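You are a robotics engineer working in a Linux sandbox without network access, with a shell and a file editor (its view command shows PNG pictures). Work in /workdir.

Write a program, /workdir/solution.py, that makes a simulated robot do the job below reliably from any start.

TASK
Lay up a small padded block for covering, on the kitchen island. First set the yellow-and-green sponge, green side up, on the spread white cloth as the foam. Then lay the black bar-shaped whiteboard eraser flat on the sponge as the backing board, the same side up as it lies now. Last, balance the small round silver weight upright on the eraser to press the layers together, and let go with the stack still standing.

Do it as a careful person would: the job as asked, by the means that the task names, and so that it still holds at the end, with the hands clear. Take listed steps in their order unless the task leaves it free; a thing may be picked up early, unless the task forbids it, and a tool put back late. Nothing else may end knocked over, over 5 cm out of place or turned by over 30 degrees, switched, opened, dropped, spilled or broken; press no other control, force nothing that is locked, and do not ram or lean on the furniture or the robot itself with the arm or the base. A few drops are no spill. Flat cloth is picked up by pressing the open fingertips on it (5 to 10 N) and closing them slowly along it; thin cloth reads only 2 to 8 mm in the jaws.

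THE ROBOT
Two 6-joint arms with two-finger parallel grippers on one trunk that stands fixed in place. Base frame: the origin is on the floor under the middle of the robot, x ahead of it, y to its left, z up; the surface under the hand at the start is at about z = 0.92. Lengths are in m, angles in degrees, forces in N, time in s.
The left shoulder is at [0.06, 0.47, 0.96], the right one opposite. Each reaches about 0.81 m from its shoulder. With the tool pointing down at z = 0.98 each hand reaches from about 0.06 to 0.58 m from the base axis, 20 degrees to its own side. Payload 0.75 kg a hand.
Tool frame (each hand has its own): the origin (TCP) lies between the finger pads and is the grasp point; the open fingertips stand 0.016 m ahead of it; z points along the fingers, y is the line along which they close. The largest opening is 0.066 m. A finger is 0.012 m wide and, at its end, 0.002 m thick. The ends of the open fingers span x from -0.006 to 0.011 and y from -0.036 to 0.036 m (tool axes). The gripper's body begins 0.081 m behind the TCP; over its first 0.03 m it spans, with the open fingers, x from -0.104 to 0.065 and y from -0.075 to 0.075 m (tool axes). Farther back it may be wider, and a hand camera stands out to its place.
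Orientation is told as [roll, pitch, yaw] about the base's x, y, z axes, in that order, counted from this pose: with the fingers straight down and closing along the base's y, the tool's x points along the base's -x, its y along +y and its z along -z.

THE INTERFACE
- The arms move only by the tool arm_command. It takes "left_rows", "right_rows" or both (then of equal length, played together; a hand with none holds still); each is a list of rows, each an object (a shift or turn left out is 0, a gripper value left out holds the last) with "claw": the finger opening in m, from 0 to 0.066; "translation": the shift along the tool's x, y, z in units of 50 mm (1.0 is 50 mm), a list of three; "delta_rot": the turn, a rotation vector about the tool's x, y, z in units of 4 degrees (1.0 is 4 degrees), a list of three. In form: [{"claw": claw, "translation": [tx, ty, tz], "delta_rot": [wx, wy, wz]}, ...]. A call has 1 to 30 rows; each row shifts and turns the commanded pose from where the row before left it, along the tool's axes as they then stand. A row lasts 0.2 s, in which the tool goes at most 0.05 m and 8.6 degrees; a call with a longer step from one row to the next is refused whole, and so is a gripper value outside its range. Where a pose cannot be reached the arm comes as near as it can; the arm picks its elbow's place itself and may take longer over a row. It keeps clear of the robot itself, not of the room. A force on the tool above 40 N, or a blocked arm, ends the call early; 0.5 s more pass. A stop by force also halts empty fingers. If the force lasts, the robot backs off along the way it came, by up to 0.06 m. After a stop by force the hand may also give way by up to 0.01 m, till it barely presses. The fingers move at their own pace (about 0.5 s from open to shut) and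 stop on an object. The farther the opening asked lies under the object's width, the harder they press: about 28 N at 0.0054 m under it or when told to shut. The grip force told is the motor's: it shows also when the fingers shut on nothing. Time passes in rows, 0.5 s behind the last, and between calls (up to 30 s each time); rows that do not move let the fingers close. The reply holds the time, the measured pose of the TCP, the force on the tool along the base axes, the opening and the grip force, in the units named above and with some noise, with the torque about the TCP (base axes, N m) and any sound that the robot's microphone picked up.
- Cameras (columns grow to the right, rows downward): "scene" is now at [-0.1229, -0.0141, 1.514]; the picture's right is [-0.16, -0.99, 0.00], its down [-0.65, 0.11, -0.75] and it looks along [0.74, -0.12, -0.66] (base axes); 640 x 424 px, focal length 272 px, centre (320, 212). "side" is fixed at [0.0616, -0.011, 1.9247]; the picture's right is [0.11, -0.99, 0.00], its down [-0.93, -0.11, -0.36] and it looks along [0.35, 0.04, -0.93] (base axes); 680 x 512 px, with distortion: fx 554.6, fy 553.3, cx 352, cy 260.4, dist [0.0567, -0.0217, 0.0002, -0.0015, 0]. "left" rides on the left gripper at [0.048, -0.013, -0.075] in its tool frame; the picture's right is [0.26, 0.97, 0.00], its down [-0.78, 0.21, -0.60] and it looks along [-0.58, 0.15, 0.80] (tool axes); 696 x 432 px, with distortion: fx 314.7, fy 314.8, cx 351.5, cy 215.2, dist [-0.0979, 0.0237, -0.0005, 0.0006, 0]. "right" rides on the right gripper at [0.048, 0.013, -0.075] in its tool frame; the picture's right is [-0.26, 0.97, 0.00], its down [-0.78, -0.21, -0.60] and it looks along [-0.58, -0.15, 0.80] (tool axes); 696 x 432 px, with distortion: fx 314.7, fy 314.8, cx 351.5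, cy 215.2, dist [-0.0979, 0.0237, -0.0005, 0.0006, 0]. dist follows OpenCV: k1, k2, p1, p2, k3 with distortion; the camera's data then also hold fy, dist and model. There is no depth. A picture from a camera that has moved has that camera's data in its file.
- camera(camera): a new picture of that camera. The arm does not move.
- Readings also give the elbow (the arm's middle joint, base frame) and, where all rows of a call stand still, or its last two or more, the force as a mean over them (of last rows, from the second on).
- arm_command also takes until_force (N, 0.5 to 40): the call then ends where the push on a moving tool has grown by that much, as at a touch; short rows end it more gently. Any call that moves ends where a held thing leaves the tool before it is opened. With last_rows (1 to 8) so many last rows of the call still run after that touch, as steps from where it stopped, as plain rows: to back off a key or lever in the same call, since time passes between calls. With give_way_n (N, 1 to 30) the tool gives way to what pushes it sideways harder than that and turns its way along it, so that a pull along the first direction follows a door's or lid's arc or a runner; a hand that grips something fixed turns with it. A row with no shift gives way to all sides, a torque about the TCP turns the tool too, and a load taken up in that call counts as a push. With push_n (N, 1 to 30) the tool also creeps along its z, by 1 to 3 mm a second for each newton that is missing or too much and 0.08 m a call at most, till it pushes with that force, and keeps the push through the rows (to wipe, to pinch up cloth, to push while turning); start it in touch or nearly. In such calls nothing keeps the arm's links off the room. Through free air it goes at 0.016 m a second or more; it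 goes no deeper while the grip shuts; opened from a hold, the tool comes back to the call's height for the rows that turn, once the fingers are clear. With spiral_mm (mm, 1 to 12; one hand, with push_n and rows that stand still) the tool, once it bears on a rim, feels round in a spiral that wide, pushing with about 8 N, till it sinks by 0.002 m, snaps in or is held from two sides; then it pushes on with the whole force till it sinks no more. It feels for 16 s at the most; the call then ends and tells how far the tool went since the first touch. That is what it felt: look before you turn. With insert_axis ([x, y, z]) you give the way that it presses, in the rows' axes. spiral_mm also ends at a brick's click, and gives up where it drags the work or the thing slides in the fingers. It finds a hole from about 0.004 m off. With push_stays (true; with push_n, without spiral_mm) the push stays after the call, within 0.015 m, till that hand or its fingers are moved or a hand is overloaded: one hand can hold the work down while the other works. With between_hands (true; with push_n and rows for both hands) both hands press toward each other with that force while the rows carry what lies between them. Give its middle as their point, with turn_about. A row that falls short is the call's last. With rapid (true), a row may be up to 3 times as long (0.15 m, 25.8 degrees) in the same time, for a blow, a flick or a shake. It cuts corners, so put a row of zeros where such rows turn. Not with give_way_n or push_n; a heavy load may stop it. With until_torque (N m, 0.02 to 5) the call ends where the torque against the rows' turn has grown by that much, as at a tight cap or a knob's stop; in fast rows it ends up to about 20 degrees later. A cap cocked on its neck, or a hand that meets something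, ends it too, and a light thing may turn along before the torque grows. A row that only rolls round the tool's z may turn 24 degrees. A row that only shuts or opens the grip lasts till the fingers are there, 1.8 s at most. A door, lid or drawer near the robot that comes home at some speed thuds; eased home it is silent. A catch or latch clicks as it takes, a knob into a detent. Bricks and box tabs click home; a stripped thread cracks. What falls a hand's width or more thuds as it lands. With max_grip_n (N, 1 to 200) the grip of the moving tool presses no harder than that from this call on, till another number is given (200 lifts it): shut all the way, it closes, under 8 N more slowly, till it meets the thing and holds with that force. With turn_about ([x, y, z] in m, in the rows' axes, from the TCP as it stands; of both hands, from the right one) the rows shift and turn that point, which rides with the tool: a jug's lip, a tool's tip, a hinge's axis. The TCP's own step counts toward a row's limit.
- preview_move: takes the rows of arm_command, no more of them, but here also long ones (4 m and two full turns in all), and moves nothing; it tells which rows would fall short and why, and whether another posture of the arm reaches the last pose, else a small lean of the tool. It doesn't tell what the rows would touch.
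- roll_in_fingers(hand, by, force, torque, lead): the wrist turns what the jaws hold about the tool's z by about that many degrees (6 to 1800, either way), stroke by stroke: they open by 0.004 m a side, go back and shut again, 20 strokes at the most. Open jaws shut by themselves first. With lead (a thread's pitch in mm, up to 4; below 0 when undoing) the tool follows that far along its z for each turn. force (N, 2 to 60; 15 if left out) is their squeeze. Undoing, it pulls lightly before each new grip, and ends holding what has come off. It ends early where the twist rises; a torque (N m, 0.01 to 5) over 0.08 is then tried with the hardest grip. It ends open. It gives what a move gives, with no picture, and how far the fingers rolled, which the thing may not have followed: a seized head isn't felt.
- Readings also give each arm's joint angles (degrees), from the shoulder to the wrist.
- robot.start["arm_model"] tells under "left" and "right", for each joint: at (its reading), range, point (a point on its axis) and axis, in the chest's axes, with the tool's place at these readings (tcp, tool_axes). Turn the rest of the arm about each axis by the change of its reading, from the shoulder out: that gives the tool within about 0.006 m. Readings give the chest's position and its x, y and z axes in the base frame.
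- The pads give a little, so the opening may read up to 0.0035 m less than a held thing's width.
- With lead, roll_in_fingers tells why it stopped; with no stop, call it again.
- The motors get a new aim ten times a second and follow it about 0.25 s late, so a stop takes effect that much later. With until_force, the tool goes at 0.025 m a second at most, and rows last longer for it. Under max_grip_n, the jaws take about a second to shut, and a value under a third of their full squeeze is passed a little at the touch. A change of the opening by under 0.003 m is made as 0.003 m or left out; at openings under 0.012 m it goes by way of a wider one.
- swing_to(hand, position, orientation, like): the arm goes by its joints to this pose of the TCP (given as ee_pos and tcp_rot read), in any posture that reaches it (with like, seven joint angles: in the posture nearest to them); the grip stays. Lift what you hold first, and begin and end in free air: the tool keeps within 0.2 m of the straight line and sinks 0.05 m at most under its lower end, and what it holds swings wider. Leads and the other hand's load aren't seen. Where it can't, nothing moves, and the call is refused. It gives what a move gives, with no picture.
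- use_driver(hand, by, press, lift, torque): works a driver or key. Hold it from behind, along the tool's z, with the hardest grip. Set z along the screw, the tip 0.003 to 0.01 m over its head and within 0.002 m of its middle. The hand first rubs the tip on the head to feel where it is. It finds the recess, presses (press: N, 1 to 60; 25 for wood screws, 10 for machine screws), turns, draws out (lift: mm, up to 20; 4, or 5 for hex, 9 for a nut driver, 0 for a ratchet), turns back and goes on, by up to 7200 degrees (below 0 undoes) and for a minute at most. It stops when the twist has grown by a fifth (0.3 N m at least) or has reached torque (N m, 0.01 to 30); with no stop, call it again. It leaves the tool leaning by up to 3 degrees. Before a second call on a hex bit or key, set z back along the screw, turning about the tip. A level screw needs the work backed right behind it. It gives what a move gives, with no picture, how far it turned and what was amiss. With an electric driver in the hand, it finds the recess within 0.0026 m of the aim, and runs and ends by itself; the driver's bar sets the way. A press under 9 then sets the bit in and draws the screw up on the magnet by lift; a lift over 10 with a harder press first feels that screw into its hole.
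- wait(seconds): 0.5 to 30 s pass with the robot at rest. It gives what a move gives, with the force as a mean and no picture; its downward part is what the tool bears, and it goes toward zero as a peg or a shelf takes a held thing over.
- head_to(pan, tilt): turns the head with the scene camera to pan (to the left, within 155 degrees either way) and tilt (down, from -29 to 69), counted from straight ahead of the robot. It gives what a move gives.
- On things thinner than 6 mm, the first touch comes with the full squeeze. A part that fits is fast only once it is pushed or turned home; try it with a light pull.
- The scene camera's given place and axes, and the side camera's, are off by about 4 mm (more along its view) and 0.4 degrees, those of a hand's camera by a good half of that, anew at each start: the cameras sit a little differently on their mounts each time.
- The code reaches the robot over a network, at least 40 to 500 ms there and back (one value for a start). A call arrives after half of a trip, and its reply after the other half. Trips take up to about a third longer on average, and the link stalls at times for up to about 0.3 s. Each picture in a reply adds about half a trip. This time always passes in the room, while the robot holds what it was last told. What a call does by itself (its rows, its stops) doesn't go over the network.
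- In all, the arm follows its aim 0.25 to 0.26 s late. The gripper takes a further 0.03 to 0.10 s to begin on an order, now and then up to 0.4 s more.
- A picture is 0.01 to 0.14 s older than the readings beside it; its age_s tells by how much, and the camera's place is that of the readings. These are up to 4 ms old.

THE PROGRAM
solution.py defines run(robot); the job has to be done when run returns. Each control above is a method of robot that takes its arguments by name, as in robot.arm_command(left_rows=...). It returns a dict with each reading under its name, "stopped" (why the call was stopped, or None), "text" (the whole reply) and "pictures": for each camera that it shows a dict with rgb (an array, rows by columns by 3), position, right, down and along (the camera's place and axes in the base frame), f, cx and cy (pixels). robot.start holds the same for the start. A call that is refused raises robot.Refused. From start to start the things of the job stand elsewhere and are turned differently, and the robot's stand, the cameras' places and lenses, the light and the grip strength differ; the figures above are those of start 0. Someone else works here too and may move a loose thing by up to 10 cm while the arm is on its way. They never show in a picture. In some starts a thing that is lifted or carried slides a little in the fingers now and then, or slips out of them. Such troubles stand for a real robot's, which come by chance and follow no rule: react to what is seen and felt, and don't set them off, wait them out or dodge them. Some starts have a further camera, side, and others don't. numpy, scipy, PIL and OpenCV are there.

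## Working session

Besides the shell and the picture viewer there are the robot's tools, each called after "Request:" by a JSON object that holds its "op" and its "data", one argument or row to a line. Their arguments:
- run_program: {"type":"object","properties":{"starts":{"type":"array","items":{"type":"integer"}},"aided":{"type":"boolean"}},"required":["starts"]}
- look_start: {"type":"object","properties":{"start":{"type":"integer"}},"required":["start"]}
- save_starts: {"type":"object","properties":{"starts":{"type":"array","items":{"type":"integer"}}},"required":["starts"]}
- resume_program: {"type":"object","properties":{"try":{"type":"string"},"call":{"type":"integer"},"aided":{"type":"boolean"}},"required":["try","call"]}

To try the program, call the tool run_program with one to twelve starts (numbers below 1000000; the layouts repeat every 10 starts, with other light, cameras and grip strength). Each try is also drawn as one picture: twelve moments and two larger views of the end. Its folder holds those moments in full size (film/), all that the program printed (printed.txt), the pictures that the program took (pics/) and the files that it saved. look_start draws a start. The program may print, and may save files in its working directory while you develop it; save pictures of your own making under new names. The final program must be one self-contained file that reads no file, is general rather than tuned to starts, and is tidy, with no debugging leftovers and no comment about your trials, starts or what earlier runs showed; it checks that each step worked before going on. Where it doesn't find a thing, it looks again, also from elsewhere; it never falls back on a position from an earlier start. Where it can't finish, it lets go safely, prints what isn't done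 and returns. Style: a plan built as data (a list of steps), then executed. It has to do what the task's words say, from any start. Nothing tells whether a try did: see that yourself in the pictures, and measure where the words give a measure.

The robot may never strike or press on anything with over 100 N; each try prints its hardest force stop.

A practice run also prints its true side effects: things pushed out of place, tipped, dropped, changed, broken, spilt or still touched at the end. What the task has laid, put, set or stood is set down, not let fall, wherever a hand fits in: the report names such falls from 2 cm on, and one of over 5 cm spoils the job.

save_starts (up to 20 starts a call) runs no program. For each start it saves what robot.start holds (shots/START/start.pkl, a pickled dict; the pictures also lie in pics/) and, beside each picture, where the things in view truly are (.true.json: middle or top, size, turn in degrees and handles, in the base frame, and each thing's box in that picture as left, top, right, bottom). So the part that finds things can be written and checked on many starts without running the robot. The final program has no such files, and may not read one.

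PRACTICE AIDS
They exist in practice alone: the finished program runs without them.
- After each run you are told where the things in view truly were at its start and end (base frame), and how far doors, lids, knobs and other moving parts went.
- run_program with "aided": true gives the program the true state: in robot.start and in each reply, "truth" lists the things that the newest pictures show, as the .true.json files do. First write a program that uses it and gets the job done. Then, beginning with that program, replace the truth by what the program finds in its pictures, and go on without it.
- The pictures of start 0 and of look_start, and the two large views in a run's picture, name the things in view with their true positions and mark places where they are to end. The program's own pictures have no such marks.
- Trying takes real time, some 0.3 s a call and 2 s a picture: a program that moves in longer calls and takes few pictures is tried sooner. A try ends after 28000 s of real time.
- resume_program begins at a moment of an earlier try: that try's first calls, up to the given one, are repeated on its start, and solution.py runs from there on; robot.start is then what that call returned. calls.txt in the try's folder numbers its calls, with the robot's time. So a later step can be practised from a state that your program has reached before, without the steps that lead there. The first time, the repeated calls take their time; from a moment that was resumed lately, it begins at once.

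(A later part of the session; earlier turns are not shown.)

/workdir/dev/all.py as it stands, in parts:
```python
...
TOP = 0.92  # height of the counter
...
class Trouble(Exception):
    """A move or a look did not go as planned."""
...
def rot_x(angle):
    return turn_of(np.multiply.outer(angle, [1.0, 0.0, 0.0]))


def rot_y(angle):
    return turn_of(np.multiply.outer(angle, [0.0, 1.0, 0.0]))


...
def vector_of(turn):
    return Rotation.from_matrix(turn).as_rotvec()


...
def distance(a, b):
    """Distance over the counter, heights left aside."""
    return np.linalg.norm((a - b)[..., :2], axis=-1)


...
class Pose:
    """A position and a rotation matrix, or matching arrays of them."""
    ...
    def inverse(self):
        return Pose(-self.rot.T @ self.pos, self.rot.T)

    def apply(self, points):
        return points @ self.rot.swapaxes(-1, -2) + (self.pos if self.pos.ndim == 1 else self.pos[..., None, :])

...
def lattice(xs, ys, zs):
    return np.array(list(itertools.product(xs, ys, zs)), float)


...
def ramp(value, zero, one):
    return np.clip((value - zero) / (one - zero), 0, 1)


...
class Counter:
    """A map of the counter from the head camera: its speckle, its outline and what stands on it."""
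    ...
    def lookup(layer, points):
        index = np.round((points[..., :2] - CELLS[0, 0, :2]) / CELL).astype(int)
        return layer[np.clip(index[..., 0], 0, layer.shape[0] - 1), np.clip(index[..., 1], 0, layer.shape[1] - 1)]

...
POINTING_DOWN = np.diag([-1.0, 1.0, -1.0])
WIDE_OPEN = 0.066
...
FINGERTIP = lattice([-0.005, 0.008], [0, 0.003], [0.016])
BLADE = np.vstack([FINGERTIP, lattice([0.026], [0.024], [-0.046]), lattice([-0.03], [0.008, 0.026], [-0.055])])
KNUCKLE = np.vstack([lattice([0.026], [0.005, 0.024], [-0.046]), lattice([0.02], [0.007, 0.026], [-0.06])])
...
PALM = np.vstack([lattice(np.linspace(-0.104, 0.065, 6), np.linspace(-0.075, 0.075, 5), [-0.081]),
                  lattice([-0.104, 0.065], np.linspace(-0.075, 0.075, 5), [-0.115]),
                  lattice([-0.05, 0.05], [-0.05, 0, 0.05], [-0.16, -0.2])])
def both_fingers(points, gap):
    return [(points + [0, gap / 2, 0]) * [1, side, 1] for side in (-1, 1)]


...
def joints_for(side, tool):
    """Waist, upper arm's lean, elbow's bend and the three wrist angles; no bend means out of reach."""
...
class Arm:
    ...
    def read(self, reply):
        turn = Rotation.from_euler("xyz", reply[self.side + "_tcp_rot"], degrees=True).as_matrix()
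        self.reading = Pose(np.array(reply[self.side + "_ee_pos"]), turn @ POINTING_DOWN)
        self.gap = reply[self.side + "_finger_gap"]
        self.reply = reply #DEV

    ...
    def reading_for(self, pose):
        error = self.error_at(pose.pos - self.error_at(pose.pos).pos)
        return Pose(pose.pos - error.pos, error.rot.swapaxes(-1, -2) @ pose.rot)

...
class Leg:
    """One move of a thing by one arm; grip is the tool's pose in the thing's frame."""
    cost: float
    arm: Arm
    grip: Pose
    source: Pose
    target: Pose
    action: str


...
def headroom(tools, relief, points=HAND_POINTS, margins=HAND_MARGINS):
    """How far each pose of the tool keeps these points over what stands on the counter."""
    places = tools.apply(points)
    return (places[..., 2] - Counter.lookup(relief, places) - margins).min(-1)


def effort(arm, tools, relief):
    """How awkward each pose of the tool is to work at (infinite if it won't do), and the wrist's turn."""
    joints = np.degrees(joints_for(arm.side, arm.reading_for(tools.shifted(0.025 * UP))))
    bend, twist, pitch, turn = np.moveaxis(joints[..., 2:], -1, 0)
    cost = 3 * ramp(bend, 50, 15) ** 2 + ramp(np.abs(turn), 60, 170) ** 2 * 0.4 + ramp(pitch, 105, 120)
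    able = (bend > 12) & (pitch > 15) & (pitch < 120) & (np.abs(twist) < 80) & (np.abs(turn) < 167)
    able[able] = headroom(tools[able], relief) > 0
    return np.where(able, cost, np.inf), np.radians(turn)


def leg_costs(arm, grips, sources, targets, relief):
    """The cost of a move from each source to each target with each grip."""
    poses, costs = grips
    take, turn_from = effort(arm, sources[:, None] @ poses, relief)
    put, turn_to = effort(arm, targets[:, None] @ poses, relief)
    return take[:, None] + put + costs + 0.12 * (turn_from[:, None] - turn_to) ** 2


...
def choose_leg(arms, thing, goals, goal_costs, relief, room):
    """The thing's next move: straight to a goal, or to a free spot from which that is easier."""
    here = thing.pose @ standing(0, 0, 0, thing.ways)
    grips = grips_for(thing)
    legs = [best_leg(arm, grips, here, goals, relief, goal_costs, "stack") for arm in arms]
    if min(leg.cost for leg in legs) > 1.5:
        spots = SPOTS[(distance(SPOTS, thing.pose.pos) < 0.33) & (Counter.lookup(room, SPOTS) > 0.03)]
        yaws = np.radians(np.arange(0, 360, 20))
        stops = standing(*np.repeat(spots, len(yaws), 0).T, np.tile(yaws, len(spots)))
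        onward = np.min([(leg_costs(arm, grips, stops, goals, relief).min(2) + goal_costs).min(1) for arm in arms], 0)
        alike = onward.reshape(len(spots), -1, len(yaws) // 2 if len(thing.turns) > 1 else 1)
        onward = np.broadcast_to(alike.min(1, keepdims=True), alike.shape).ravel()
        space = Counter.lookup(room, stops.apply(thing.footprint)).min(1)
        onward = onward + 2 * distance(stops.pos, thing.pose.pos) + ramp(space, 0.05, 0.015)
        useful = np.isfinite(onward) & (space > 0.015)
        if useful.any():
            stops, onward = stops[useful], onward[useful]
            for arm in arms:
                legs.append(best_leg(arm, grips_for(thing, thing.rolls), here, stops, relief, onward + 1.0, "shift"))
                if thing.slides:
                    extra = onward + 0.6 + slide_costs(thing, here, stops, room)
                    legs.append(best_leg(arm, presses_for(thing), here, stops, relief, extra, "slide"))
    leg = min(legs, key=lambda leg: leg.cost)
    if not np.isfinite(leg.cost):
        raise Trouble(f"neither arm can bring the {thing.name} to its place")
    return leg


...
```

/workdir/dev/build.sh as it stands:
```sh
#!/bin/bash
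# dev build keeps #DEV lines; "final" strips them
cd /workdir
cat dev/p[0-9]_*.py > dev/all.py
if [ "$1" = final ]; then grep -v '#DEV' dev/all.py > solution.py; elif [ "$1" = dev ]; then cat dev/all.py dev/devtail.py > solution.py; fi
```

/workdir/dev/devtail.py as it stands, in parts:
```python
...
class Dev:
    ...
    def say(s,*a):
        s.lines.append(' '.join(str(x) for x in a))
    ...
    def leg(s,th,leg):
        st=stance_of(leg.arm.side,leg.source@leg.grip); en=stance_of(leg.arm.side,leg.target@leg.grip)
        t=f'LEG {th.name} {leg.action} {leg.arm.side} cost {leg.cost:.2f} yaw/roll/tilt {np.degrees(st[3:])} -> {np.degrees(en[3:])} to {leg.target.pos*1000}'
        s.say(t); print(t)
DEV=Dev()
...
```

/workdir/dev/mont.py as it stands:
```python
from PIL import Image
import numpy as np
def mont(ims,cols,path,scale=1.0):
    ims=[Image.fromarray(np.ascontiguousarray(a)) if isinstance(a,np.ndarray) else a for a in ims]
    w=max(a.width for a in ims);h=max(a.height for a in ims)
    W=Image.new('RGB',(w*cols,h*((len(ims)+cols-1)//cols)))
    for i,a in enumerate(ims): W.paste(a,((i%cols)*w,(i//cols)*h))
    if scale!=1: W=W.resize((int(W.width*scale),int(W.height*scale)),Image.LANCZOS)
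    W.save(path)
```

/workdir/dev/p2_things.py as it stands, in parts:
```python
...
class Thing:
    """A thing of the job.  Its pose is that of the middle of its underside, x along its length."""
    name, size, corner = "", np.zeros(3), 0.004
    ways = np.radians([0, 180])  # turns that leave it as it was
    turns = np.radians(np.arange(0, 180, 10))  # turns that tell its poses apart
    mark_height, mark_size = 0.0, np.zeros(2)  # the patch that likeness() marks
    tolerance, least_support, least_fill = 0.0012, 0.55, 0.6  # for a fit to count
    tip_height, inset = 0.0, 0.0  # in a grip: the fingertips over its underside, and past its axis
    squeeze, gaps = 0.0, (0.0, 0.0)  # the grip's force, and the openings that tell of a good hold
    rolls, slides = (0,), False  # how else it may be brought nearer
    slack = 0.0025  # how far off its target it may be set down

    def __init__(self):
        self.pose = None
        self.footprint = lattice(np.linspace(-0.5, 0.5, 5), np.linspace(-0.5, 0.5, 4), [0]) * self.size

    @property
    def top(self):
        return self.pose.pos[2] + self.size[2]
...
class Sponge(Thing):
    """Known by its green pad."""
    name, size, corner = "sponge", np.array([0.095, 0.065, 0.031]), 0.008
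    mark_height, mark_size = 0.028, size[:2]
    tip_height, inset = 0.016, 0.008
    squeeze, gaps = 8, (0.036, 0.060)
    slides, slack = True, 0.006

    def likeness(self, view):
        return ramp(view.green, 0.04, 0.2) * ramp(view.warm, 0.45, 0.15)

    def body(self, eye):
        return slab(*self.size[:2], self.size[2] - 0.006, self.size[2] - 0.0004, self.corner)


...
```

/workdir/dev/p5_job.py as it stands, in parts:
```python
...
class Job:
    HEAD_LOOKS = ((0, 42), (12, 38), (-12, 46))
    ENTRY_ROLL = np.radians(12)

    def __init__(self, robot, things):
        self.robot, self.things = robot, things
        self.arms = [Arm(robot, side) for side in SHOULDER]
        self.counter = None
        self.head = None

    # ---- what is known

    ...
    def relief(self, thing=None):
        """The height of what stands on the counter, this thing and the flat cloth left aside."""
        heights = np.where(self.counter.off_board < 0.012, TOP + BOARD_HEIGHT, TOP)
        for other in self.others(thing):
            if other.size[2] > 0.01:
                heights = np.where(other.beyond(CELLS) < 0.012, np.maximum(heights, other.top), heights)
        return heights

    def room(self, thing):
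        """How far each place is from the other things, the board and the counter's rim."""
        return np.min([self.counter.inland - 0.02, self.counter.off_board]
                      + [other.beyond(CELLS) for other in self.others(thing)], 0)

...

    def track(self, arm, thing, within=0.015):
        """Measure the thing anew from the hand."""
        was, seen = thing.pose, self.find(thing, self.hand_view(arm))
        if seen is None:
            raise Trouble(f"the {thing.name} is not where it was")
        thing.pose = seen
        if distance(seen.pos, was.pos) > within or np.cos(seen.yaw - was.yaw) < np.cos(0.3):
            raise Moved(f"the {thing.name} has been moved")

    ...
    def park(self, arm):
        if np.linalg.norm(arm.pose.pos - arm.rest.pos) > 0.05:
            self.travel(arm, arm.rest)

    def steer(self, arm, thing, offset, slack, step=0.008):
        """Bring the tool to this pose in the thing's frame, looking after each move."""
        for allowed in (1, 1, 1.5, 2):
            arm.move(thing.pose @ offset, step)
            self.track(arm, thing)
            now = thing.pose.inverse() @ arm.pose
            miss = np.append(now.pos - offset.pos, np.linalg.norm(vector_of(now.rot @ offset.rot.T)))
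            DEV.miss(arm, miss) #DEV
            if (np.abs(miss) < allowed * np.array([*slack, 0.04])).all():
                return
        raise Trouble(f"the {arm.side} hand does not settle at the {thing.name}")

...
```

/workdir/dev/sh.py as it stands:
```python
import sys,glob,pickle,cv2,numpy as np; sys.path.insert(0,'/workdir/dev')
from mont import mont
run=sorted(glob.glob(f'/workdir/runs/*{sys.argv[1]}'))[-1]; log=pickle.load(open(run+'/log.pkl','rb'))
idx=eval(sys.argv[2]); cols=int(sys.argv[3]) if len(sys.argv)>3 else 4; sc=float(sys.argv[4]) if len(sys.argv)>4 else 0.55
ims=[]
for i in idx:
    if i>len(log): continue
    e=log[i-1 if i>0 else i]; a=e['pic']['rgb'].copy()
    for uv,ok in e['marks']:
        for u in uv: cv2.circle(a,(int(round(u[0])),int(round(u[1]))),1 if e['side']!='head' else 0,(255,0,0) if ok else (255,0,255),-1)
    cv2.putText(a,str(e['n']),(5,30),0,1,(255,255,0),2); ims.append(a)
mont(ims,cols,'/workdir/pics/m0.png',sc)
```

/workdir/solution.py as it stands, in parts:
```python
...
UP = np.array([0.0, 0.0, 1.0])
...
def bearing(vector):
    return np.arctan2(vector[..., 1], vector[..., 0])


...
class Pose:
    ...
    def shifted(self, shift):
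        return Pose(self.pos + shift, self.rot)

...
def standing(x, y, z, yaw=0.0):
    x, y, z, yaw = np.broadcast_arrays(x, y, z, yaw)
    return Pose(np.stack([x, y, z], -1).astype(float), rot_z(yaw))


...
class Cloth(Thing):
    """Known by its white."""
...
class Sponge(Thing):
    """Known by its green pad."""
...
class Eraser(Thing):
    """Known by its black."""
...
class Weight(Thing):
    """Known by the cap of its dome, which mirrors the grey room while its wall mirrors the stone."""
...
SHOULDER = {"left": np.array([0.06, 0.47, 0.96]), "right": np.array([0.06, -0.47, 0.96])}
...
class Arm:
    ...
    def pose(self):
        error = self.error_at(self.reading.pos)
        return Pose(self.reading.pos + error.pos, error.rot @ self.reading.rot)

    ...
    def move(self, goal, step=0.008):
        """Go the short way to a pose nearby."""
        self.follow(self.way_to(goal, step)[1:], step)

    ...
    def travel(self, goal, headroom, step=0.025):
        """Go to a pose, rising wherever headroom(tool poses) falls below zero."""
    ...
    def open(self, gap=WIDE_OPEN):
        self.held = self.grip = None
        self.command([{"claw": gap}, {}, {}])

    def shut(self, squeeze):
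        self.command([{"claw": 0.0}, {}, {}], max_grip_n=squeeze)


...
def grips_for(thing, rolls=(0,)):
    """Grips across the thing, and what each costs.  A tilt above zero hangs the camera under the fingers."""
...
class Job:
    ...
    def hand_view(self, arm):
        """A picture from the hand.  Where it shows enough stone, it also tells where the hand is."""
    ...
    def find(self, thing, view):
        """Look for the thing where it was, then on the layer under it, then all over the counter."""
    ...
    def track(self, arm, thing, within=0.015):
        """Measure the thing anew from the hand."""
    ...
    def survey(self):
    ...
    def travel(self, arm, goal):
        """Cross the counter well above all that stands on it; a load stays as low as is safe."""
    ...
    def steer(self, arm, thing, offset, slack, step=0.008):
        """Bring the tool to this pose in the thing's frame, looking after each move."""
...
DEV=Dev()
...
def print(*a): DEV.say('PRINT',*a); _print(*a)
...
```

```bash
cd /workdir; cut -c1-170 runs/018_start3/dev.txt | sed -n '6,20p'; cut -c1-170 runs/017_start3/dev.txt | sed -n '6,24p'; python dev/sh.py start3 'range(2,8)' 3 0.8; cat dev/exp2.py
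```

```text
LEG sponge stack right cost 0.78 yaw/roll/tilt [-41.6   0.  -30. ] -> [ -0.   0. -30.] to [532.5 -84.3 925. ]
#2 right reg (95, 96) err [  7.5 -10.1   1.5] [-0.3  1.  -2.3] bend 51 gap 0.0659
   found sponge (0.93, 1.0, 0.97) (array([ 640.8, -319.1,  920.8]), -19.5) vs truth [11.8 -7.1] scores None
#3 right reg (126, 133) err [ 8.5 -9.3 -0.4] [ 0.1  1.6 -1.7] bend 63 gap 0.0659
   found sponge (0.94, 1.0, 0.93) (array([ 640. , -318.8,  921.6]), -19.9) vs truth [11.  -6.8] scores None
   miss [ 3.1  2.5 -3.4] 1.0
#4 right reg (122, 129) err [ 8.7 -9.9 -0.6] [ 0.1  1.6 -1.7] bend 65 gap 0.0659
   found sponge (0.94, 1.0, 0.92) (array([ 639.5, -318.7,  921.8]), -19.9) vs truth [10.5 -6.7] scores None
   miss [ 0.4 -0.5  0.1] 0.5
#5 right reg (97, 98) err [ 8.4 -9.8 -0.6] [ 0.1  1.5 -1.7] bend 66 gap 0.0659
   found sponge (0.98, 1.0, 0.97) (array([ 638.3, -318.2,  921.7]), -19.8) vs truth [ 9.3 -6.2] scores None
   miss [1.5 0.3 3.5] 0.4
#6 right reg (84, 94) err [ 8.3 -9.9 -0.2] [ 0.1  1.6 -1.7] bend 67 gap 0.0659
   found sponge (1.0, 1.0, 0.98) (array([ 638.1, -318.2,  921.8]), -19.7) vs truth [ 9.1 -6.2] scores None
   miss [ 0.8 -0.   0.4] 0.2
LEG sponge stack right cost 0.78 yaw/roll/tilt [-41.4   0.  -30. ] -> [  0.   0. -30.] to [532.5 -84.1 925. ]
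#2 right reg (105, 107) err [ 7.6 -9.9  1.4] [-0.3  1.  -2.3] bend 52 gap 0.0659
   found sponge (0.93, 1.0, 0.96) (array([ 640.7, -319. ,  920.8]), -19.5) vs truth [11.7 -7. ] scores None
#3 right reg (121, 129) err [ 8.6 -9.5 -0.3] [ 0.1  1.6 -1.7] bend 63 gap 0.0659
   found sponge (0.96, 1.0, 0.93) (array([ 639.6, -318.6,  921.6]), -19.9) vs truth [10.6 -6.6] scores None
   miss [ 2.6  1.3 -4.4] 1.1
#4 right reg (91, 95) err [ 8.7 -9.4 -0.8] [ 0.1  1.6 -1.7] bend 67 gap 0.0659
   found sponge (1.0, 0.99, 0.98) (array([ 638.2, -318. ,  921.6]), -19.8) vs truth [ 9.2 -6. ] scores None
   miss [ 1.2 -0.5  0.3] 0.4
#5 right reg (42, 45) err [  7.8 -10.4   0.8] [-0.2  1.1 -2. ] bend 57 gap 0.0659
   found sponge (1.0, 0.97, 0.97) (array([ 639. , -315.4,  922. ]), -19.8) vs truth [ 9.  -6.4] scores None
#6 right reg (45, 46) err [ 8.4 -9.8  0.5] [-0.2  1.1 -2.1] bend 57 gap 0.0659
   found sponge (1.0, 0.95, 0.95) (array([ 640. , -314.3,  921.7]), -18.8) vs truth [ 9.  -5.3] scores None
gap 0.0523 3.4
   held sponge (0.8, 0.93, 0.89) (array([ 0.6, -0.1, -1.9]), array([-0.1, -0. ,  1.4]))
#7 right reg (35, 35) err [  7.6 -11.6   0.6] [ 0.6  1.4 -2. ] bend 58 gap 0.0523
   held sponge (0.82, 0.95, 0.9) (array([ 0.8, -0.2, -2.1]), array([-0.1, -0.2,  1.5]))
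#8 right reg (81, 84) err [ 2.1 -7.8 -0.7] [ 0.2  1.9 -1.3] bend 63 gap 0.0523
   miss [-26.2   3.2  -5.6] 0.0
def run(robot):
    x=X(robot); sp=Sponge(); sp.pose=sp.search(x.sv,x.C,TOP); a=x.arms['right']
    b=bearing(sp.pose.pos-SHOULDER['right'])
    if np.cos(sp.pose.yaw-b)<0: sp.pose=sp.pose@standing(0,0,0,np.pi)
    tilt=np.radians(10)
    g=grip_for(sp,tilt); up=lambda h,y=0:sp.pose@g.shifted(np.array([0,y,h]))
    def lead(side,roll,out,h):
        rot=rot_x(-side*np.radians(roll))@g.rot
        tip=np.array([0.0015,side*0.033,0.016])
        return sp.pose@Pose(np.array([g.apply(tip)[0],side*(0.033+out),0.031+h])-rot@tip,rot)
    def test_hold():
        p0=a.pose
        a.move(p0.shifted(0.03*UP)); x.look(a,'lifted',[sp.hull(sp.pose.shifted(0.03*UP))]); print('lifted gap',a.gap)
        a.move(p0); a.open(); a.move(a.pose.shifted(0.06*UP)); x.find(a,sp,'after')
    a.move(up(0.08),0.025); x.find(a,sp,'high')
    for side,e in ((1,0),(-1,0.002),(1,-0.002)):
        print('== side',side,'offset',e)
        a.move(lead(side,12,0.004+e,0.010)); x.find(a,sp,'A')
        a.move(lead(side,12,0.004+e,-0.008),0.004); x.find(a,sp,'B')
        way=[lead(side,12,-0.002+e,-0.008),lead(side,8,-0.004+e,-0.008),lead(side,4,-0.006+e,-0.008),lead(side,0,-0.007+e,-0.010)]
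        a.follow(np.array([stance_of(a.side,a.reading_for(p)) for p in way]),0.002); x.find(a,sp,'C')
        if sp.last[0]<0.85: a.move(a.pose.shifted(0.04*UP)); x.find(a,sp,'abort'); continue
        a.move(up(0.002),0.004); x.find(a,sp,'D')
        a.shut(8); print('gap',a.gap,a.reply['right_gripper_force'])
        test_hold()
    print('== drag')
    a.command([{'claw':0.036},{},{}])
    tip=np.array([0.0015,0,0.016])
    top=lambda h,d=standing(0,0,0):sp.pose@d@Pose(np.array([0,0,0.031+h])-g.rot@tip,g.rot)
    a.move(top(0.01)); x.find(a,sp,'A'); a.move(top(-0.006),0.004); x.find(a,sp,'pressed')
    d=standing(-0.05,0.01,0,0.5); a.move(top(-0.006,d),0.005); sp.pose=sp.pose@d; print('want',sp.pose.pos*1000,np.degrees(sp.pose.yaw)); x.find(a,sp,'dragged')
    a.move(top(0.03)); x.find(a,sp,'after')
    print('== pinch')
    a.command([{'claw':0.045},{},{}])
    a.move(top(0.01)); x.find(a,sp,'A'); a.move(top(-0.016),0.004); x.find(a,sp,'pressed')
    a.shut(8); print('gap',a.gap,a.reply['right_gripper_force']); x.look(a,'pinched')
    test_hold()
```

View /workdir/pics/m0.png

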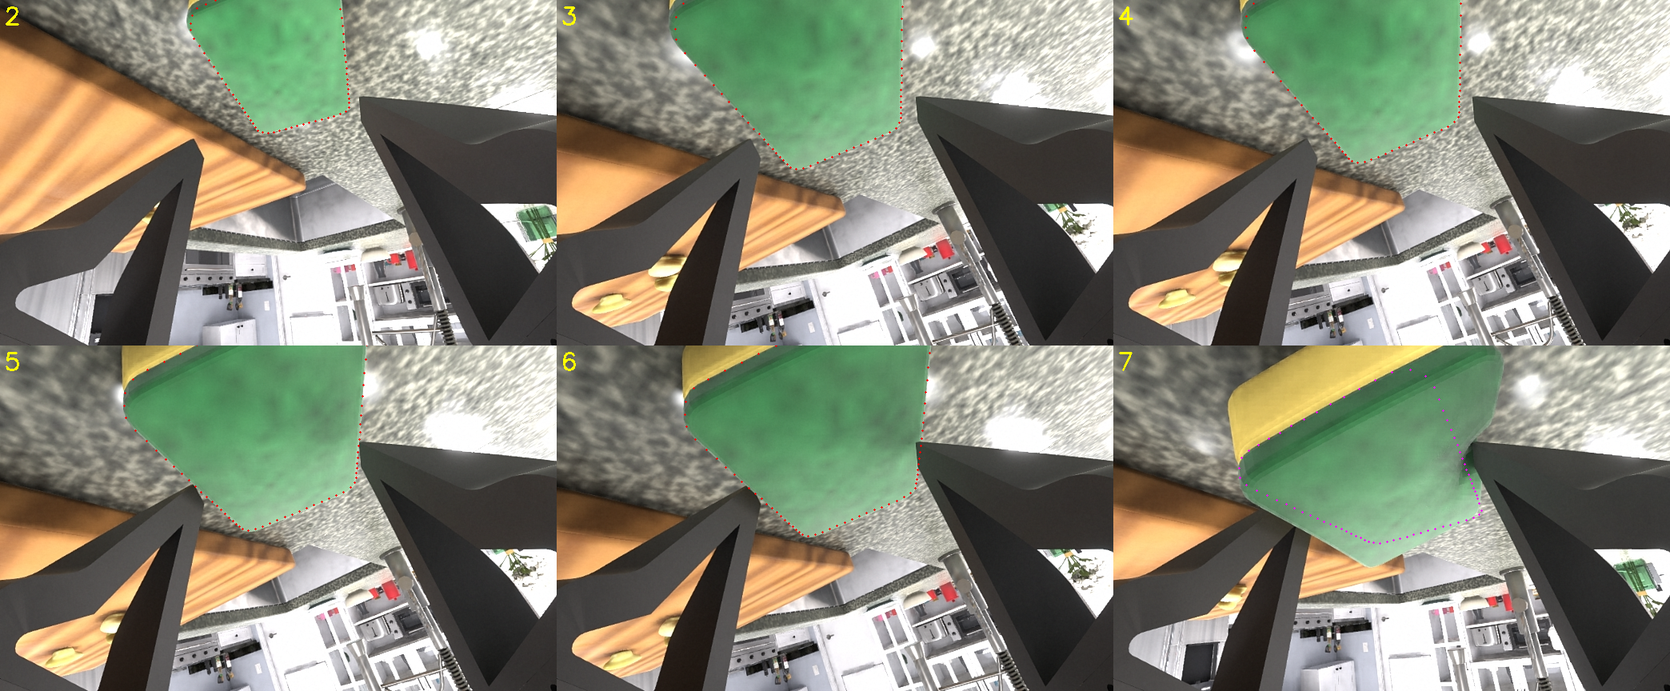

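```bash
cd /workdir/dev; ./build.sh dev
cat > exp7.py <<'E'

def _run(robot):
    cloth, sponge, eraser, weight = things = [Cloth(), Sponge(), Eraser(), Weight()]
    job = Job(robot, things); job.survey()
    sponge.tip_height=0.007; sponge.inset=0.0
    def tr(): 
        t=DEV.truth['sponge']; return np.array(t['centre'])*1000, round(t['top_z']*1000-952), min(c[2] for c in t['corners'])*1000-923
    arm=job.arms[1]
    g,c=grips_for(sponge)
    for cc,tilt,claw,force in ((0.022,15,0,5),(0.022,15,0,8),(0.022,35,0,5),(0.018,0,0,5)):
        grip0=g[(tilt+40)//5]
        best=None
        for sx in (-1,1):
            for sy in (-1,1):
                f=standing(sx*(0.0475-cc/2**.5),sy*(0.0325-cc/2**.5),0,np.arctan2(-sy,-sx))
                sc=np.cos((sponge.pose@f).yaw-bearing(sponge.pose.pos-SHOULDER['right']))
                if best is None or sc>best[0]: best=sc,f
        grip=best[1]@grip0
        job.travel(arm,(sponge.pose@grip).shifted(0.07*UP)); job.track(arm,sponge,0.05)
        job.steer(arm,sponge,grip.shifted(0.032*UP),(0.003,0.003,0.008)); job.steer(arm,sponge,grip,(0.003,0.003,0.003),0.005)
        low=arm.pose; c0=tr()
        try:
            arm.shut(force); job.hand_view(arm); out=[(arm.gap,arm.reply['right_gripper_force']),tr()[0]-c0[0]]
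            arm.move(low.shifted(0.03*UP)); job.hand_view(arm); out+=[arm.gap,tr()[0]-c0[0],tr()[1:]]
            arm.move(low.shifted([0,0.04,0.03]),0.02); arm.move(low.shifted(0.03*UP),0.02); job.hand_view(arm); out+=[arm.gap,tr()[0]-c0[0],tr()[1:]]
            arm.move(low); 
        except Trouble as t: out.append(str(t)[-80:])
        arm.open(); arm.move(low.shifted(0.06*UP)); v=job.hand_view(arm); sponge.pose=job.find(sponge,v)
        print(cc,tilt,force,*out,'end',tr()[0]-c0[0])
E
cat exp7.py >> ../solution.py; sed -i 's/s.say(t); print(t)/s.say(t)/' ../solution.py
```

```text
(no output)
```

Request:
{"op": "run_program", "data": {
  "starts": [7,0],
  "aided": true
}}

```text
start 7: the program ran to its end; ended at 121 s after 72 calls; force stops 0; side effects: none; picture: runs/019_start7/film.png
truly, at the start (base frame, m): sponge middle [0.496, -0.306, 0.936]; dish cloth middle [0.523, -0.082, 0.923], its own corners [[0.41, 0.007, 0.924], [0.431, -0.189, 0.923], [0.629, -0.168, 0.923], [0.607, 0.028, 0.923]], 100% lying open; whiteboard eraser middle [0.337, -0.159, 0.933], turned 25.0 degrees; napkin weight middle [0.47, 0.133, 0.933], turned -18.0 degrees; squeezed lime wedge middle [0.464, -0.52, 0.952], turned -90.0 degrees; squeezed lime wedge middle [0.494, -0.58, 0.952], turned -40.0 degrees; butcher block board middle [0.424, -0.645, 0.932], turned -90.0 degrees; squeezed lime wedge middle [0.464, -0.64, 0.952], turned 10.0 degrees
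truly, at the end (base frame, m): sponge middle [0.501, -0.308, 0.936]; dish cloth middle [0.523, -0.082, 0.923], its own corners [[0.41, 0.007, 0.924], [0.431, -0.189, 0.923], [0.629, -0.168, 0.923], [0.607, 0.028, 0.923]], 100% lying open; whiteboard eraser middle [0.337, -0.159, 0.933], turned 25.0 degrees; napkin weight middle [0.47, 0.133, 0.933], turned -18.0 degrees; squeezed lime wedge middle [0.464, -0.52, 0.952], turned -90.0 degrees; squeezed lime wedge middle [0.494, -0.58, 0.952], turned -40.0 degrees; squeezed lime wedge middle [0.464, -0.64, 0.952], turned 10.0 degrees; butcher block board middle [0.424, -0.645, 0.932], turned -90.0 degrees
0.022 15 5 (0.0376, 2.8) [-1.  0.  0.] 0.0327 [-1. -2. 31.] (35, 36.0) 0.0327 [-1. -1. 31.] (35, 36.0) end [ 1. -1.  0.]
0.022 15 8 (0.027, 4.5) [-2.  0.  1.] 0.0255 [ 0. -3. 32.] (34, 35.0) 0.0255 [ 0. -1. 33.] (35, 36.0) end [1. 0. 0.]
0.022 35 5 (0.0334, 3.3) [-1.  0.  1.] 0.0334 [-2.  0. 31.] (35, 36.0) 0.0334 [ 0.  0. 30.] (34, 35.0) end [ 1. -2.  0.]
0.018 0 5 (0.0289, 2.8) [1. 0. 1.] 0.0258 [ 3.  2. 33.] (35, 32.0) 0.0258 [ 3.  2. 32.] (34, 31.0) end [2. 1. 0.]

start 0: the program ran to its end; ended at 74 s after 44 calls; force stops 0; side effects: none; picture: runs/019_start0/film.png
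truly, at the start (base frame, m): sponge middle [0.491, -0.319, 0.936]; dish cloth middle [0.523, -0.132, 0.923], its own corners [[0.41, -0.043, 0.924], [0.431, -0.239, 0.923], [0.629, -0.218, 0.923], [0.607, -0.022, 0.923]], 100% lying open; whiteboard eraser middle [0.37, -0.307, 0.933], turned -72.0 degrees; napkin weight middle [0.588, 0.063, 0.933], turned -139.0 degrees; squeezed lime wedge middle [0.537, -0.57, 0.952], turned -90.0 degrees; squeezed lime wedge middle [0.567, -0.63, 0.952], turned -40.0 degrees; butcher block board middle [0.497, -0.695, 0.932], turned -90.0 degrees; squeezed lime wedge middle [0.537, -0.69, 0.952], turned 10.0 degrees
truly, at the end (base frame, m): sponge middle [0.491, -0.321, 0.936]; dish cloth middle [0.523, -0.132, 0.923], its own corners [[0.41, -0.043, 0.924], [0.431, -0.239, 0.923], [0.629, -0.218, 0.923], [0.607, -0.022, 0.923]], 100% lying open; whiteboard eraser middle [0.37, -0.307, 0.933], turned -72.0 degrees; napkin weight middle [0.588, 0.063, 0.933], turned -139.0 degrees; butcher block board middle [0.497, -0.695, 0.932], turned -90.0 degrees
0.022 15 5 (0.0367, 3.0) [-1. -1.  0.] 0.0364 [-1.  0. 32.] (35, 36.0) 0.0364 [ 1.  1. 31.] (34, 35.0) end [ 0. -2.  0.]
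0.022 15 8 (0.0266, 5.2) [-2.  1.  0.] 0.0266 [-1.  1. 35.] (35, 35.0) 0.0266 [ 1.  1. 35.] (35, 35.0) end [0. 0. 0.]
Traceback (most recent call last):
  File "solution.py", line 1149, in run
    try: _run(Spy(robot))
         ~~~~^^^^^^^^^^^^
  File "solution.py", line 1173, in _run
    job.steer(arm,sponge,grip.shifted(0.032*UP),(0.003,0.003,0.008)); job.steer(arm,sponge,grip,(0.003,0.003,0.003),0.005)
                                                                      ~~~~~~~~~^^^^^^^^^^^^^^^^^^^^^^^^^^^^^^^^^^^^^^^^^^^
  File "solution.py", line 974, in steer
    self.track(arm, thing)
    ~~~~~~~~~~^^^^^^^^^^^^
  File "solution.py", line 939, in track
    raise Trouble(f"the {thing.name} is not where it was")
<run_path>.Trouble: the sponge is not where it was
```

```bash
cd /workdir; python dev/sh.py start7 'range(4,28)' 6 0.42
```

```text
(no output)
```

View /workdir/pics/m0.png

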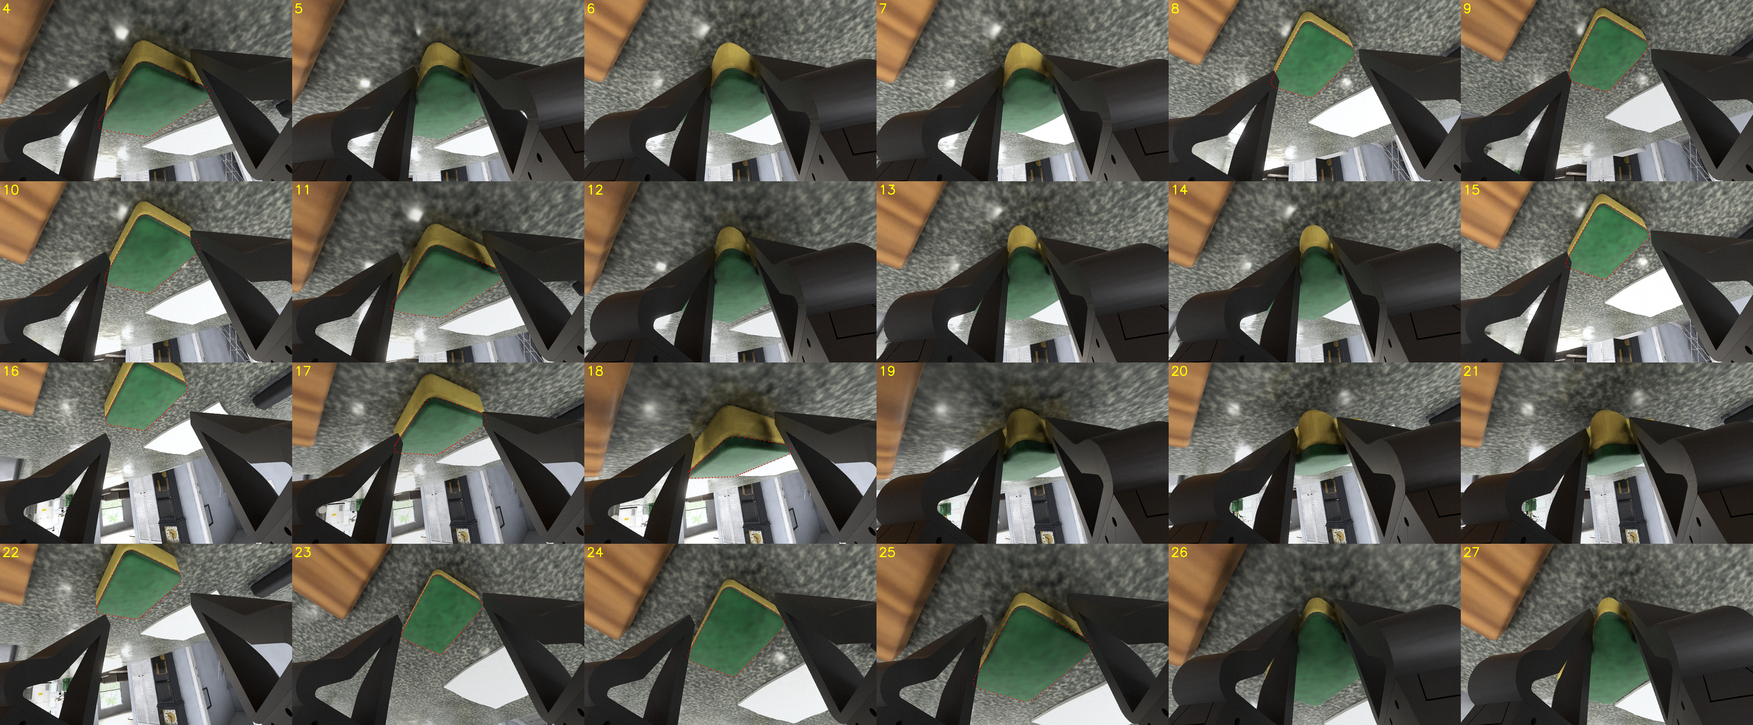

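```bash
cd /workdir/dev; mkdir -p old; cp p?_*.py old/; python - <<'E'
s=open('p2_things.py').read()
s=s.replace('''    rolls, slides = (0,), False  # how else it may be brought nearer
''','''    holds = standing([0], 0, 0)  # where it can be gripped; the jaws close along their y
    rolls = (0,)  # how far the jaws may lean sideways in a grip that only brings it nearer
''')
s=s.replace('''    """Known by its green pad."""''','''    """Known by its green pad.  It is as wide as the open jaws, so it is gripped across a corner."""''')
s=s.replace('''    tip_height, inset = 0.016, 0.008
    squeeze, gaps = 8, (0.036, 0.060)
    slides, slack = True, 0.006
''','''    tip_height, inset = 0.007, 0.0
    squeeze, gaps = 5, (0.018, 0.050)
    holds = standing(-0.032, np.array([-0.017, 0.017]), 0, np.radians([45, -45]))
    slack = 0.006
''')
open('p2_things.py','w').write(s)
E
cat > p4_plan.py <<'E'
# ------------------------------------------------------------------ choosing arm, grip and way

HAND_POINTS = np.vstack([PALM, *both_fingers(BLADE, WIDE_OPEN), *both_fingers(KNUCKLE, WIDE_OPEN)])
HAND_MARGINS = np.where(np.arange(len(HAND_POINTS)) < len(PALM), 0.006, -0.002)
TIP = np.array([0.0015, 0.0, 0.016])  # midway between the fingertips
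SPOTS = lattice(np.arange(0.3, 0.7, 0.03), np.arange(-0.39, 0.4, 0.03), [TOP])


@dataclass
class Leg:
    """One move of a thing by one arm; grip is the tool's pose in the thing's frame."""
    cost: float
    arm: Arm
    grip: Pose
    source: Pose
    target: Pose
    final: bool


def grips_for(thing, rolls=(0,)):
    """Grips on the thing, and what each costs.  A tilt above zero hangs the camera under the fingers."""
    tilt, roll, hold = lattice(np.radians(np.arange(-40, 66, 5)), np.radians(rolls), range(len(thing.holds.pos))).T
    rot = rot_x(roll) @ rot_y(-tilt) @ POINTING_DOWN
    grips = Pose(-rot @ (TIP - thing.inset * UP), rot)
    lowest = grips.apply(np.vstack(both_fingers(FINGERTIP, WIDE_OPEN)))[..., 2].min(1)
    grips = thing.holds[hold.astype(int)] @ grips.shifted(np.outer(thing.tip_height - lowest, UP))
    return grips, (tilt / 0.7) ** 2 + (tilt / 0.9) ** 4 + (roll / 0.25) ** 2


def drawn_back(tool, height):
    """The tool raised by this much, and drawn back along its tilt."""
    lean = tool.rot[:, 2] * [1, 1, 0] / tool.rot[2, 2]
    return tool.shifted(height * (UP + lean / max(1.0, np.linalg.norm(lean) / 0.6)))


def headroom(tools, relief, points=HAND_POINTS, margins=HAND_MARGINS):
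    """How far each pose of the tool keeps these points over what stands on the counter."""
    places = tools.apply(points)
    return (places[..., 2] - Counter.lookup(relief, places) - margins).min(-1)


def effort(arm, tools, relief):
    """How awkward each pose of the tool is to work at (infinite if it won't do), and the wrist's turn."""
    joints = np.degrees(joints_for(arm.side, arm.reading_for(tools.shifted(0.025 * UP))))
    bend, twist, pitch, turn = np.moveaxis(joints[..., 2:], -1, 0)
    cost = 3 * ramp(bend, 50, 15) ** 2 + ramp(np.abs(turn), 60, 170) ** 2 * 0.4 + ramp(pitch, 105, 120)
    able = (bend > 12) & (pitch > 15) & (pitch < 120) & (np.abs(twist) < 80) & (np.abs(turn) < 167)
    able[able] = headroom(tools[able], relief) > 0
    return np.where(able, cost, np.inf), np.radians(turn)


def leg_costs(arm, grips, sources, targets, relief):
    """The cost of a move from each source to each target with each grip."""
    poses, costs = grips
    take, turn_from = effort(arm, sources[:, None] @ poses, relief)
    put, turn_to = effort(arm, targets[:, None] @ poses, relief)
    return take[:, None] + put + costs + 0.12 * (turn_from[:, None] - turn_to) ** 2


def best_leg(arm, grips, sources, targets, relief, extra, final):
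    costs = leg_costs(arm, grips, sources, targets, relief) + extra[..., None]
    source, target, grip = np.unravel_index(costs.argmin(), costs.shape)
    return Leg(costs.min(), arm, grips[0][grip], sources[source], targets[target], final)


def choose_leg(arms, thing, goals, goal_costs, relief, room):
    """The thing's next move: straight to a goal, or to a free spot from which that is easier."""
    here = thing.pose @ standing(0, 0, 0, thing.ways)
    grips = grips_for(thing)
    legs = [best_leg(arm, grips, here, goals, relief, goal_costs, True) for arm in arms]
    if min(leg.cost for leg in legs) > 1.5:
        spots = SPOTS[(distance(SPOTS, thing.pose.pos) < 0.33) & (Counter.lookup(room, SPOTS) > 0.03)]
        yaws = np.radians(np.arange(0, 360, 20))
        stops = standing(*np.repeat(spots, len(yaws), 0).T, np.tile(yaws, len(spots)))
        onward = np.min([(leg_costs(arm, grips, stops, goals, relief).min(2) + goal_costs).min(1) for arm in arms], 0)
        alike = onward.reshape(len(spots), -1, len(yaws) // 2 if len(thing.turns) > 1 else 1)
        onward = np.broadcast_to(alike.min(1, keepdims=True), alike.shape).ravel()
        space = Counter.lookup(room, stops.apply(thing.footprint)).min(1)
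        onward = onward + 1.0 + 2 * distance(stops.pos, thing.pose.pos) + ramp(space, 0.05, 0.015)
        useful = np.isfinite(onward) & (space > 0.015)
        if useful.any():
            legs += [best_leg(arm, grips_for(thing, thing.rolls), here, stops[useful], relief, onward[useful], False)
                     for arm in arms]
    leg = min(legs, key=lambda leg: leg.cost)
    if not np.isfinite(leg.cost):
        raise Trouble(f"neither arm can bring the {thing.name} to its place")
    return leg


E
python - <<'E'
s=open('p5_job.py').read()
a=s.index('    def steer(self')
s=s[:a]+'''    def steer(self, arm, thing, offset, slack, step, must_see):
        """Bring the tool to this pose in the thing's frame, looking after each move."""
        for allowed in (1, 1, 1.5, 2):
            arm.move(thing.pose @ offset, step)
            self.track(arm, thing, must_see=must_see)
            now = thing.pose.inverse() @ arm.pose
            miss = np.append(now.pos - offset.pos, np.linalg.norm(vector_of(now.rot @ offset.rot.T)))
            DEV.miss(arm, miss) #DEV
            if (np.abs(miss) < allowed * np.array([*slack, 0.04])).all():
                return
        raise Trouble(f"the {arm.side} hand does not settle at the {thing.name}")

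    def take(self, thing, leg):
        arm = leg.arm
        for other in self.arms:
            if other is not arm:
                self.park(other)
        thing.pose = leg.source
        self.travel(arm, thing.pose @ drawn_back(leg.grip, 0.065))
        self.track(arm, thing, 0.025)
        above = drawn_back(leg.grip, thing.size[2] - thing.tip_height + 0.008)
        self.steer(arm, thing, above, (0.005, 0.005, 0.008), 0.008, True)
        self.steer(arm, thing, leg.grip, (0.003, 0.003, 0.0025), 0.005, False)
        offset = (thing.pose.inverse() @ arm.pose).pos - leg.grip.pos
        arm.shut(thing.squeeze)
        DEV.say('gap', arm.gap, arm.reply[arm.side + '_gripper_force']) #DEV
        if not thing.gaps[0] < arm.gap < thing.gaps[1]:
            raise Trouble(f"the fingers did not close on the {thing.name}")
        across = leg.grip.rot[:, 1]
        arm.held, arm.grip = thing, leg.grip.shifted(offset - across * (across @ offset)).inverse()
        arm.move(drawn_back(arm.pose, 0.03))
        self.hand_view(arm)

    def put(self, thing, leg, support=None):
        """Carry the thing to its target, which moves with the support, set it down and let go."""
        arm, target = leg.arm, leg.target
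        seat = support and support.pose.inverse() @ target
        self.travel(arm, target @ drawn_back(leg.grip, 0.03))
        for height, slack in ((0.03, 0.0), (0.012, 1), (0.01, 1), (0.008, 1.5)):
            if height < 0.03:
                arm.move(target.shifted(height * UP) @ arm.grip.inverse())
            view = self.hand_view(arm)
            if support and support.size[2] > 0.01:
                support.pose = self.find(support, view) or support.pose
                target = support.pose @ seat
            DEV.miss(arm, np.append((target.inverse() @ thing.pose).pos - height * UP, 0)) #DEV
            if distance(thing.pose.pos, target.pos) < slack * thing.slack:
                break
        for _ in range(2):
            arm.move(target.shifted(-0.003 * UP) @ arm.grip.inverse(), 0.003)
            DEV.miss(arm, np.append((target.inverse() @ arm.pose @ arm.grip).pos, 0)) #DEV
            if (arm.pose @ arm.grip).pos[2] < target.pos[2] + 0.001:
                break
        self.hand_view(arm) #DEV
        thing.pose = standing(*(arm.pose @ arm.grip).pos[:2], target.pos[2], target.yaw)
        arm.open()
        self.find(thing, self.hand_view(arm)) #DEV
        arm.move(drawn_back(arm.pose, 0.05), 0.008)
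        thing.pose = self.find(thing, self.hand_view(arm)) or thing.pose

    # ---- one layer

    def goals(self, thing, support):
        """Where on the support the thing may go, and what each place costs."""
        if support.size[2] < 0.01:
            shoulder = min(SHOULDER.values(), key=lambda shoulder: distance(shoulder, support.pose.pos))
            yaw, turns = bearing(support.pose.pos - shoulder), np.radians([-30, -15, 0, 15, 30])
        else:
            yaw, turns = support.pose.yaw, np.radians([0] if len(thing.turns) > 1 else [-30, -15, 0, 15, 30])
        yaws = yaw + np.append(turns, turns + np.pi)
        return standing(*support.pose.pos[:2], support.top, yaws), np.tile(turns ** 2, 2)

    def lay(self, thing, support):
        for _ in range(4):
            leg = choose_leg(self.arms, thing, *self.goals(thing, support), self.relief(thing), self.room(thing))
            DEV.leg(thing, leg) #DEV
            try:
                self.take(thing, leg)
                self.put(thing, leg, support if leg.final else None)
            except Moved as trouble:
                print(trouble)
                continue
            if leg.final:
                return


def run(robot):
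    cloth, sponge, eraser, weight = things = [Cloth(), Sponge(), Eraser(), Weight()]
    job = Job(robot, things)
    for thing, support in [(sponge, cloth), (eraser, sponge), (weight, eraser)]:
        job.survey()
        job.lay(thing, support)
    job.survey()
'''
s=s.replace('''    def track(self, arm, thing, within=0.015):
        """Measure the thing anew from the hand."""
        was, seen = thing.pose, self.find(thing, self.hand_view(arm))
        if seen is None:
            raise Trouble(f"the {thing.name} is not where it was")
        thing.pose = seen
''','''    def track(self, arm, thing, within=0.015, must_see=True):
        """Measure the thing anew from the hand."""
        was, seen = thing.pose, self.find(thing, self.hand_view(arm))
        if seen is None and must_see:
            raise Trouble(f"the {thing.name} is not where it was")
        thing.pose = seen = seen or was
''').replace("    ENTRY_ROLL = np.radians(12)\n","")
open('p5_job.py','w').write(s)
s=open('devtail.py').read()
s=s.replace("{leg.action}","{'stack' if leg.final else 'shift'}").replace("s.say(t); print(t)","s.say(t)")
open('devtail.py','w').write(s)
E
./build.sh dev; cat tp.py t7.py
```

```text
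import sys,pickle,time; sys.path.insert(0,'/workdir/dev')
exec(open('/workdir/solution.py').read())
from t7 import scenes,NAMES
class Stub: pass
seen=set()
for s,pic,T in scenes():
    if int(s)%10 in seen: continue
    seen.add(int(s)%10)
    r=Stub(); r.start=pickle.load(open(f'/workdir/shots/{s}/start.pkl','rb'))
    things=[Cloth(),Sponge(),Eraser(),Weight()]; job=Job(r,things); v=View(pic); job.counter=Counter(v); DEV.lastpic=pic
    for t in things: t.pose=job.find(t,v)
    _print('layout',s)
    for th,su in zip(things[1:],things):
        for k in range(3):
            t0=time.time(); leg=choose_leg(job.arms,th,*job.goals(th,su),job.relief(th),job.room(th)); DEV.leg(th,leg); th.pose=leg.target
            b=[round(np.degrees(joints_for(leg.arm.side,p@leg.grip)[2])) for p in (leg.source,leg.target)]; _print('      bend',b,round(time.time()-t0,1),'s')
            if leg.action=='stack': break
import sys,pickle,json,glob,time; sys.path.insert(0,'/workdir/dev')
from all import *
from mont import mont
np.set_printoptions(precision=1,suppress=True,linewidth=200)
NAMES={'sponge':'sponge','eraser':'whiteboard eraser','weight':'napkin weight'}
def scenes():
    for f in sorted(glob.glob('/workdir/runs/008_*/log.pkl')):
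        d=pickle.load(open(f,'rb'))
        for p in d['pics']: yield f.split('start')[1][:2],p,d['truth']
    for s in (0,2,4,9):
        log,T=pickle.load(open(f'/workdir/runs/005_start{s}/log.pkl','rb'))
        yield s,log[0]['pic'],T
if __name__=='__main__':
  ims=[]
  for s,pic,T in scenes():
    v=View(pic); C=Counter(v); line=f'{s}'
    for th in (Sponge(),Eraser(),Weight()):
        p=th.search(v,C,TOP); t=T[NAMES[th.name]]
        line+=f' | {th.name[0]} {th.scores[:2]} '
        if p is None: line+=f'NONE {getattr(th,"last","")}'
        else: line+=f'{(p.pos-t["centre"])[:2]*1000} {th.last[:2]}'
    u=v.project(np.array(t['centre'])).round().astype(int)
    ims.append(cv2.resize(pic['rgb'][u[1]-16:u[1]+16,u[0]-16:u[0]+16],None,fx=5,fy=5,interpolation=cv2.INTER_NEAREST))
    c=find_cloth(v,C)
    line+=' | c '+('NONE' if c is None else f'{(c[0].pos-T["dish cloth"]["centre"])[:2]*1000} {c[1]*1000}')
    print(line.replace('np.float64',''))
  mont(ims,8,'/workdir/pics/m0.png')
```

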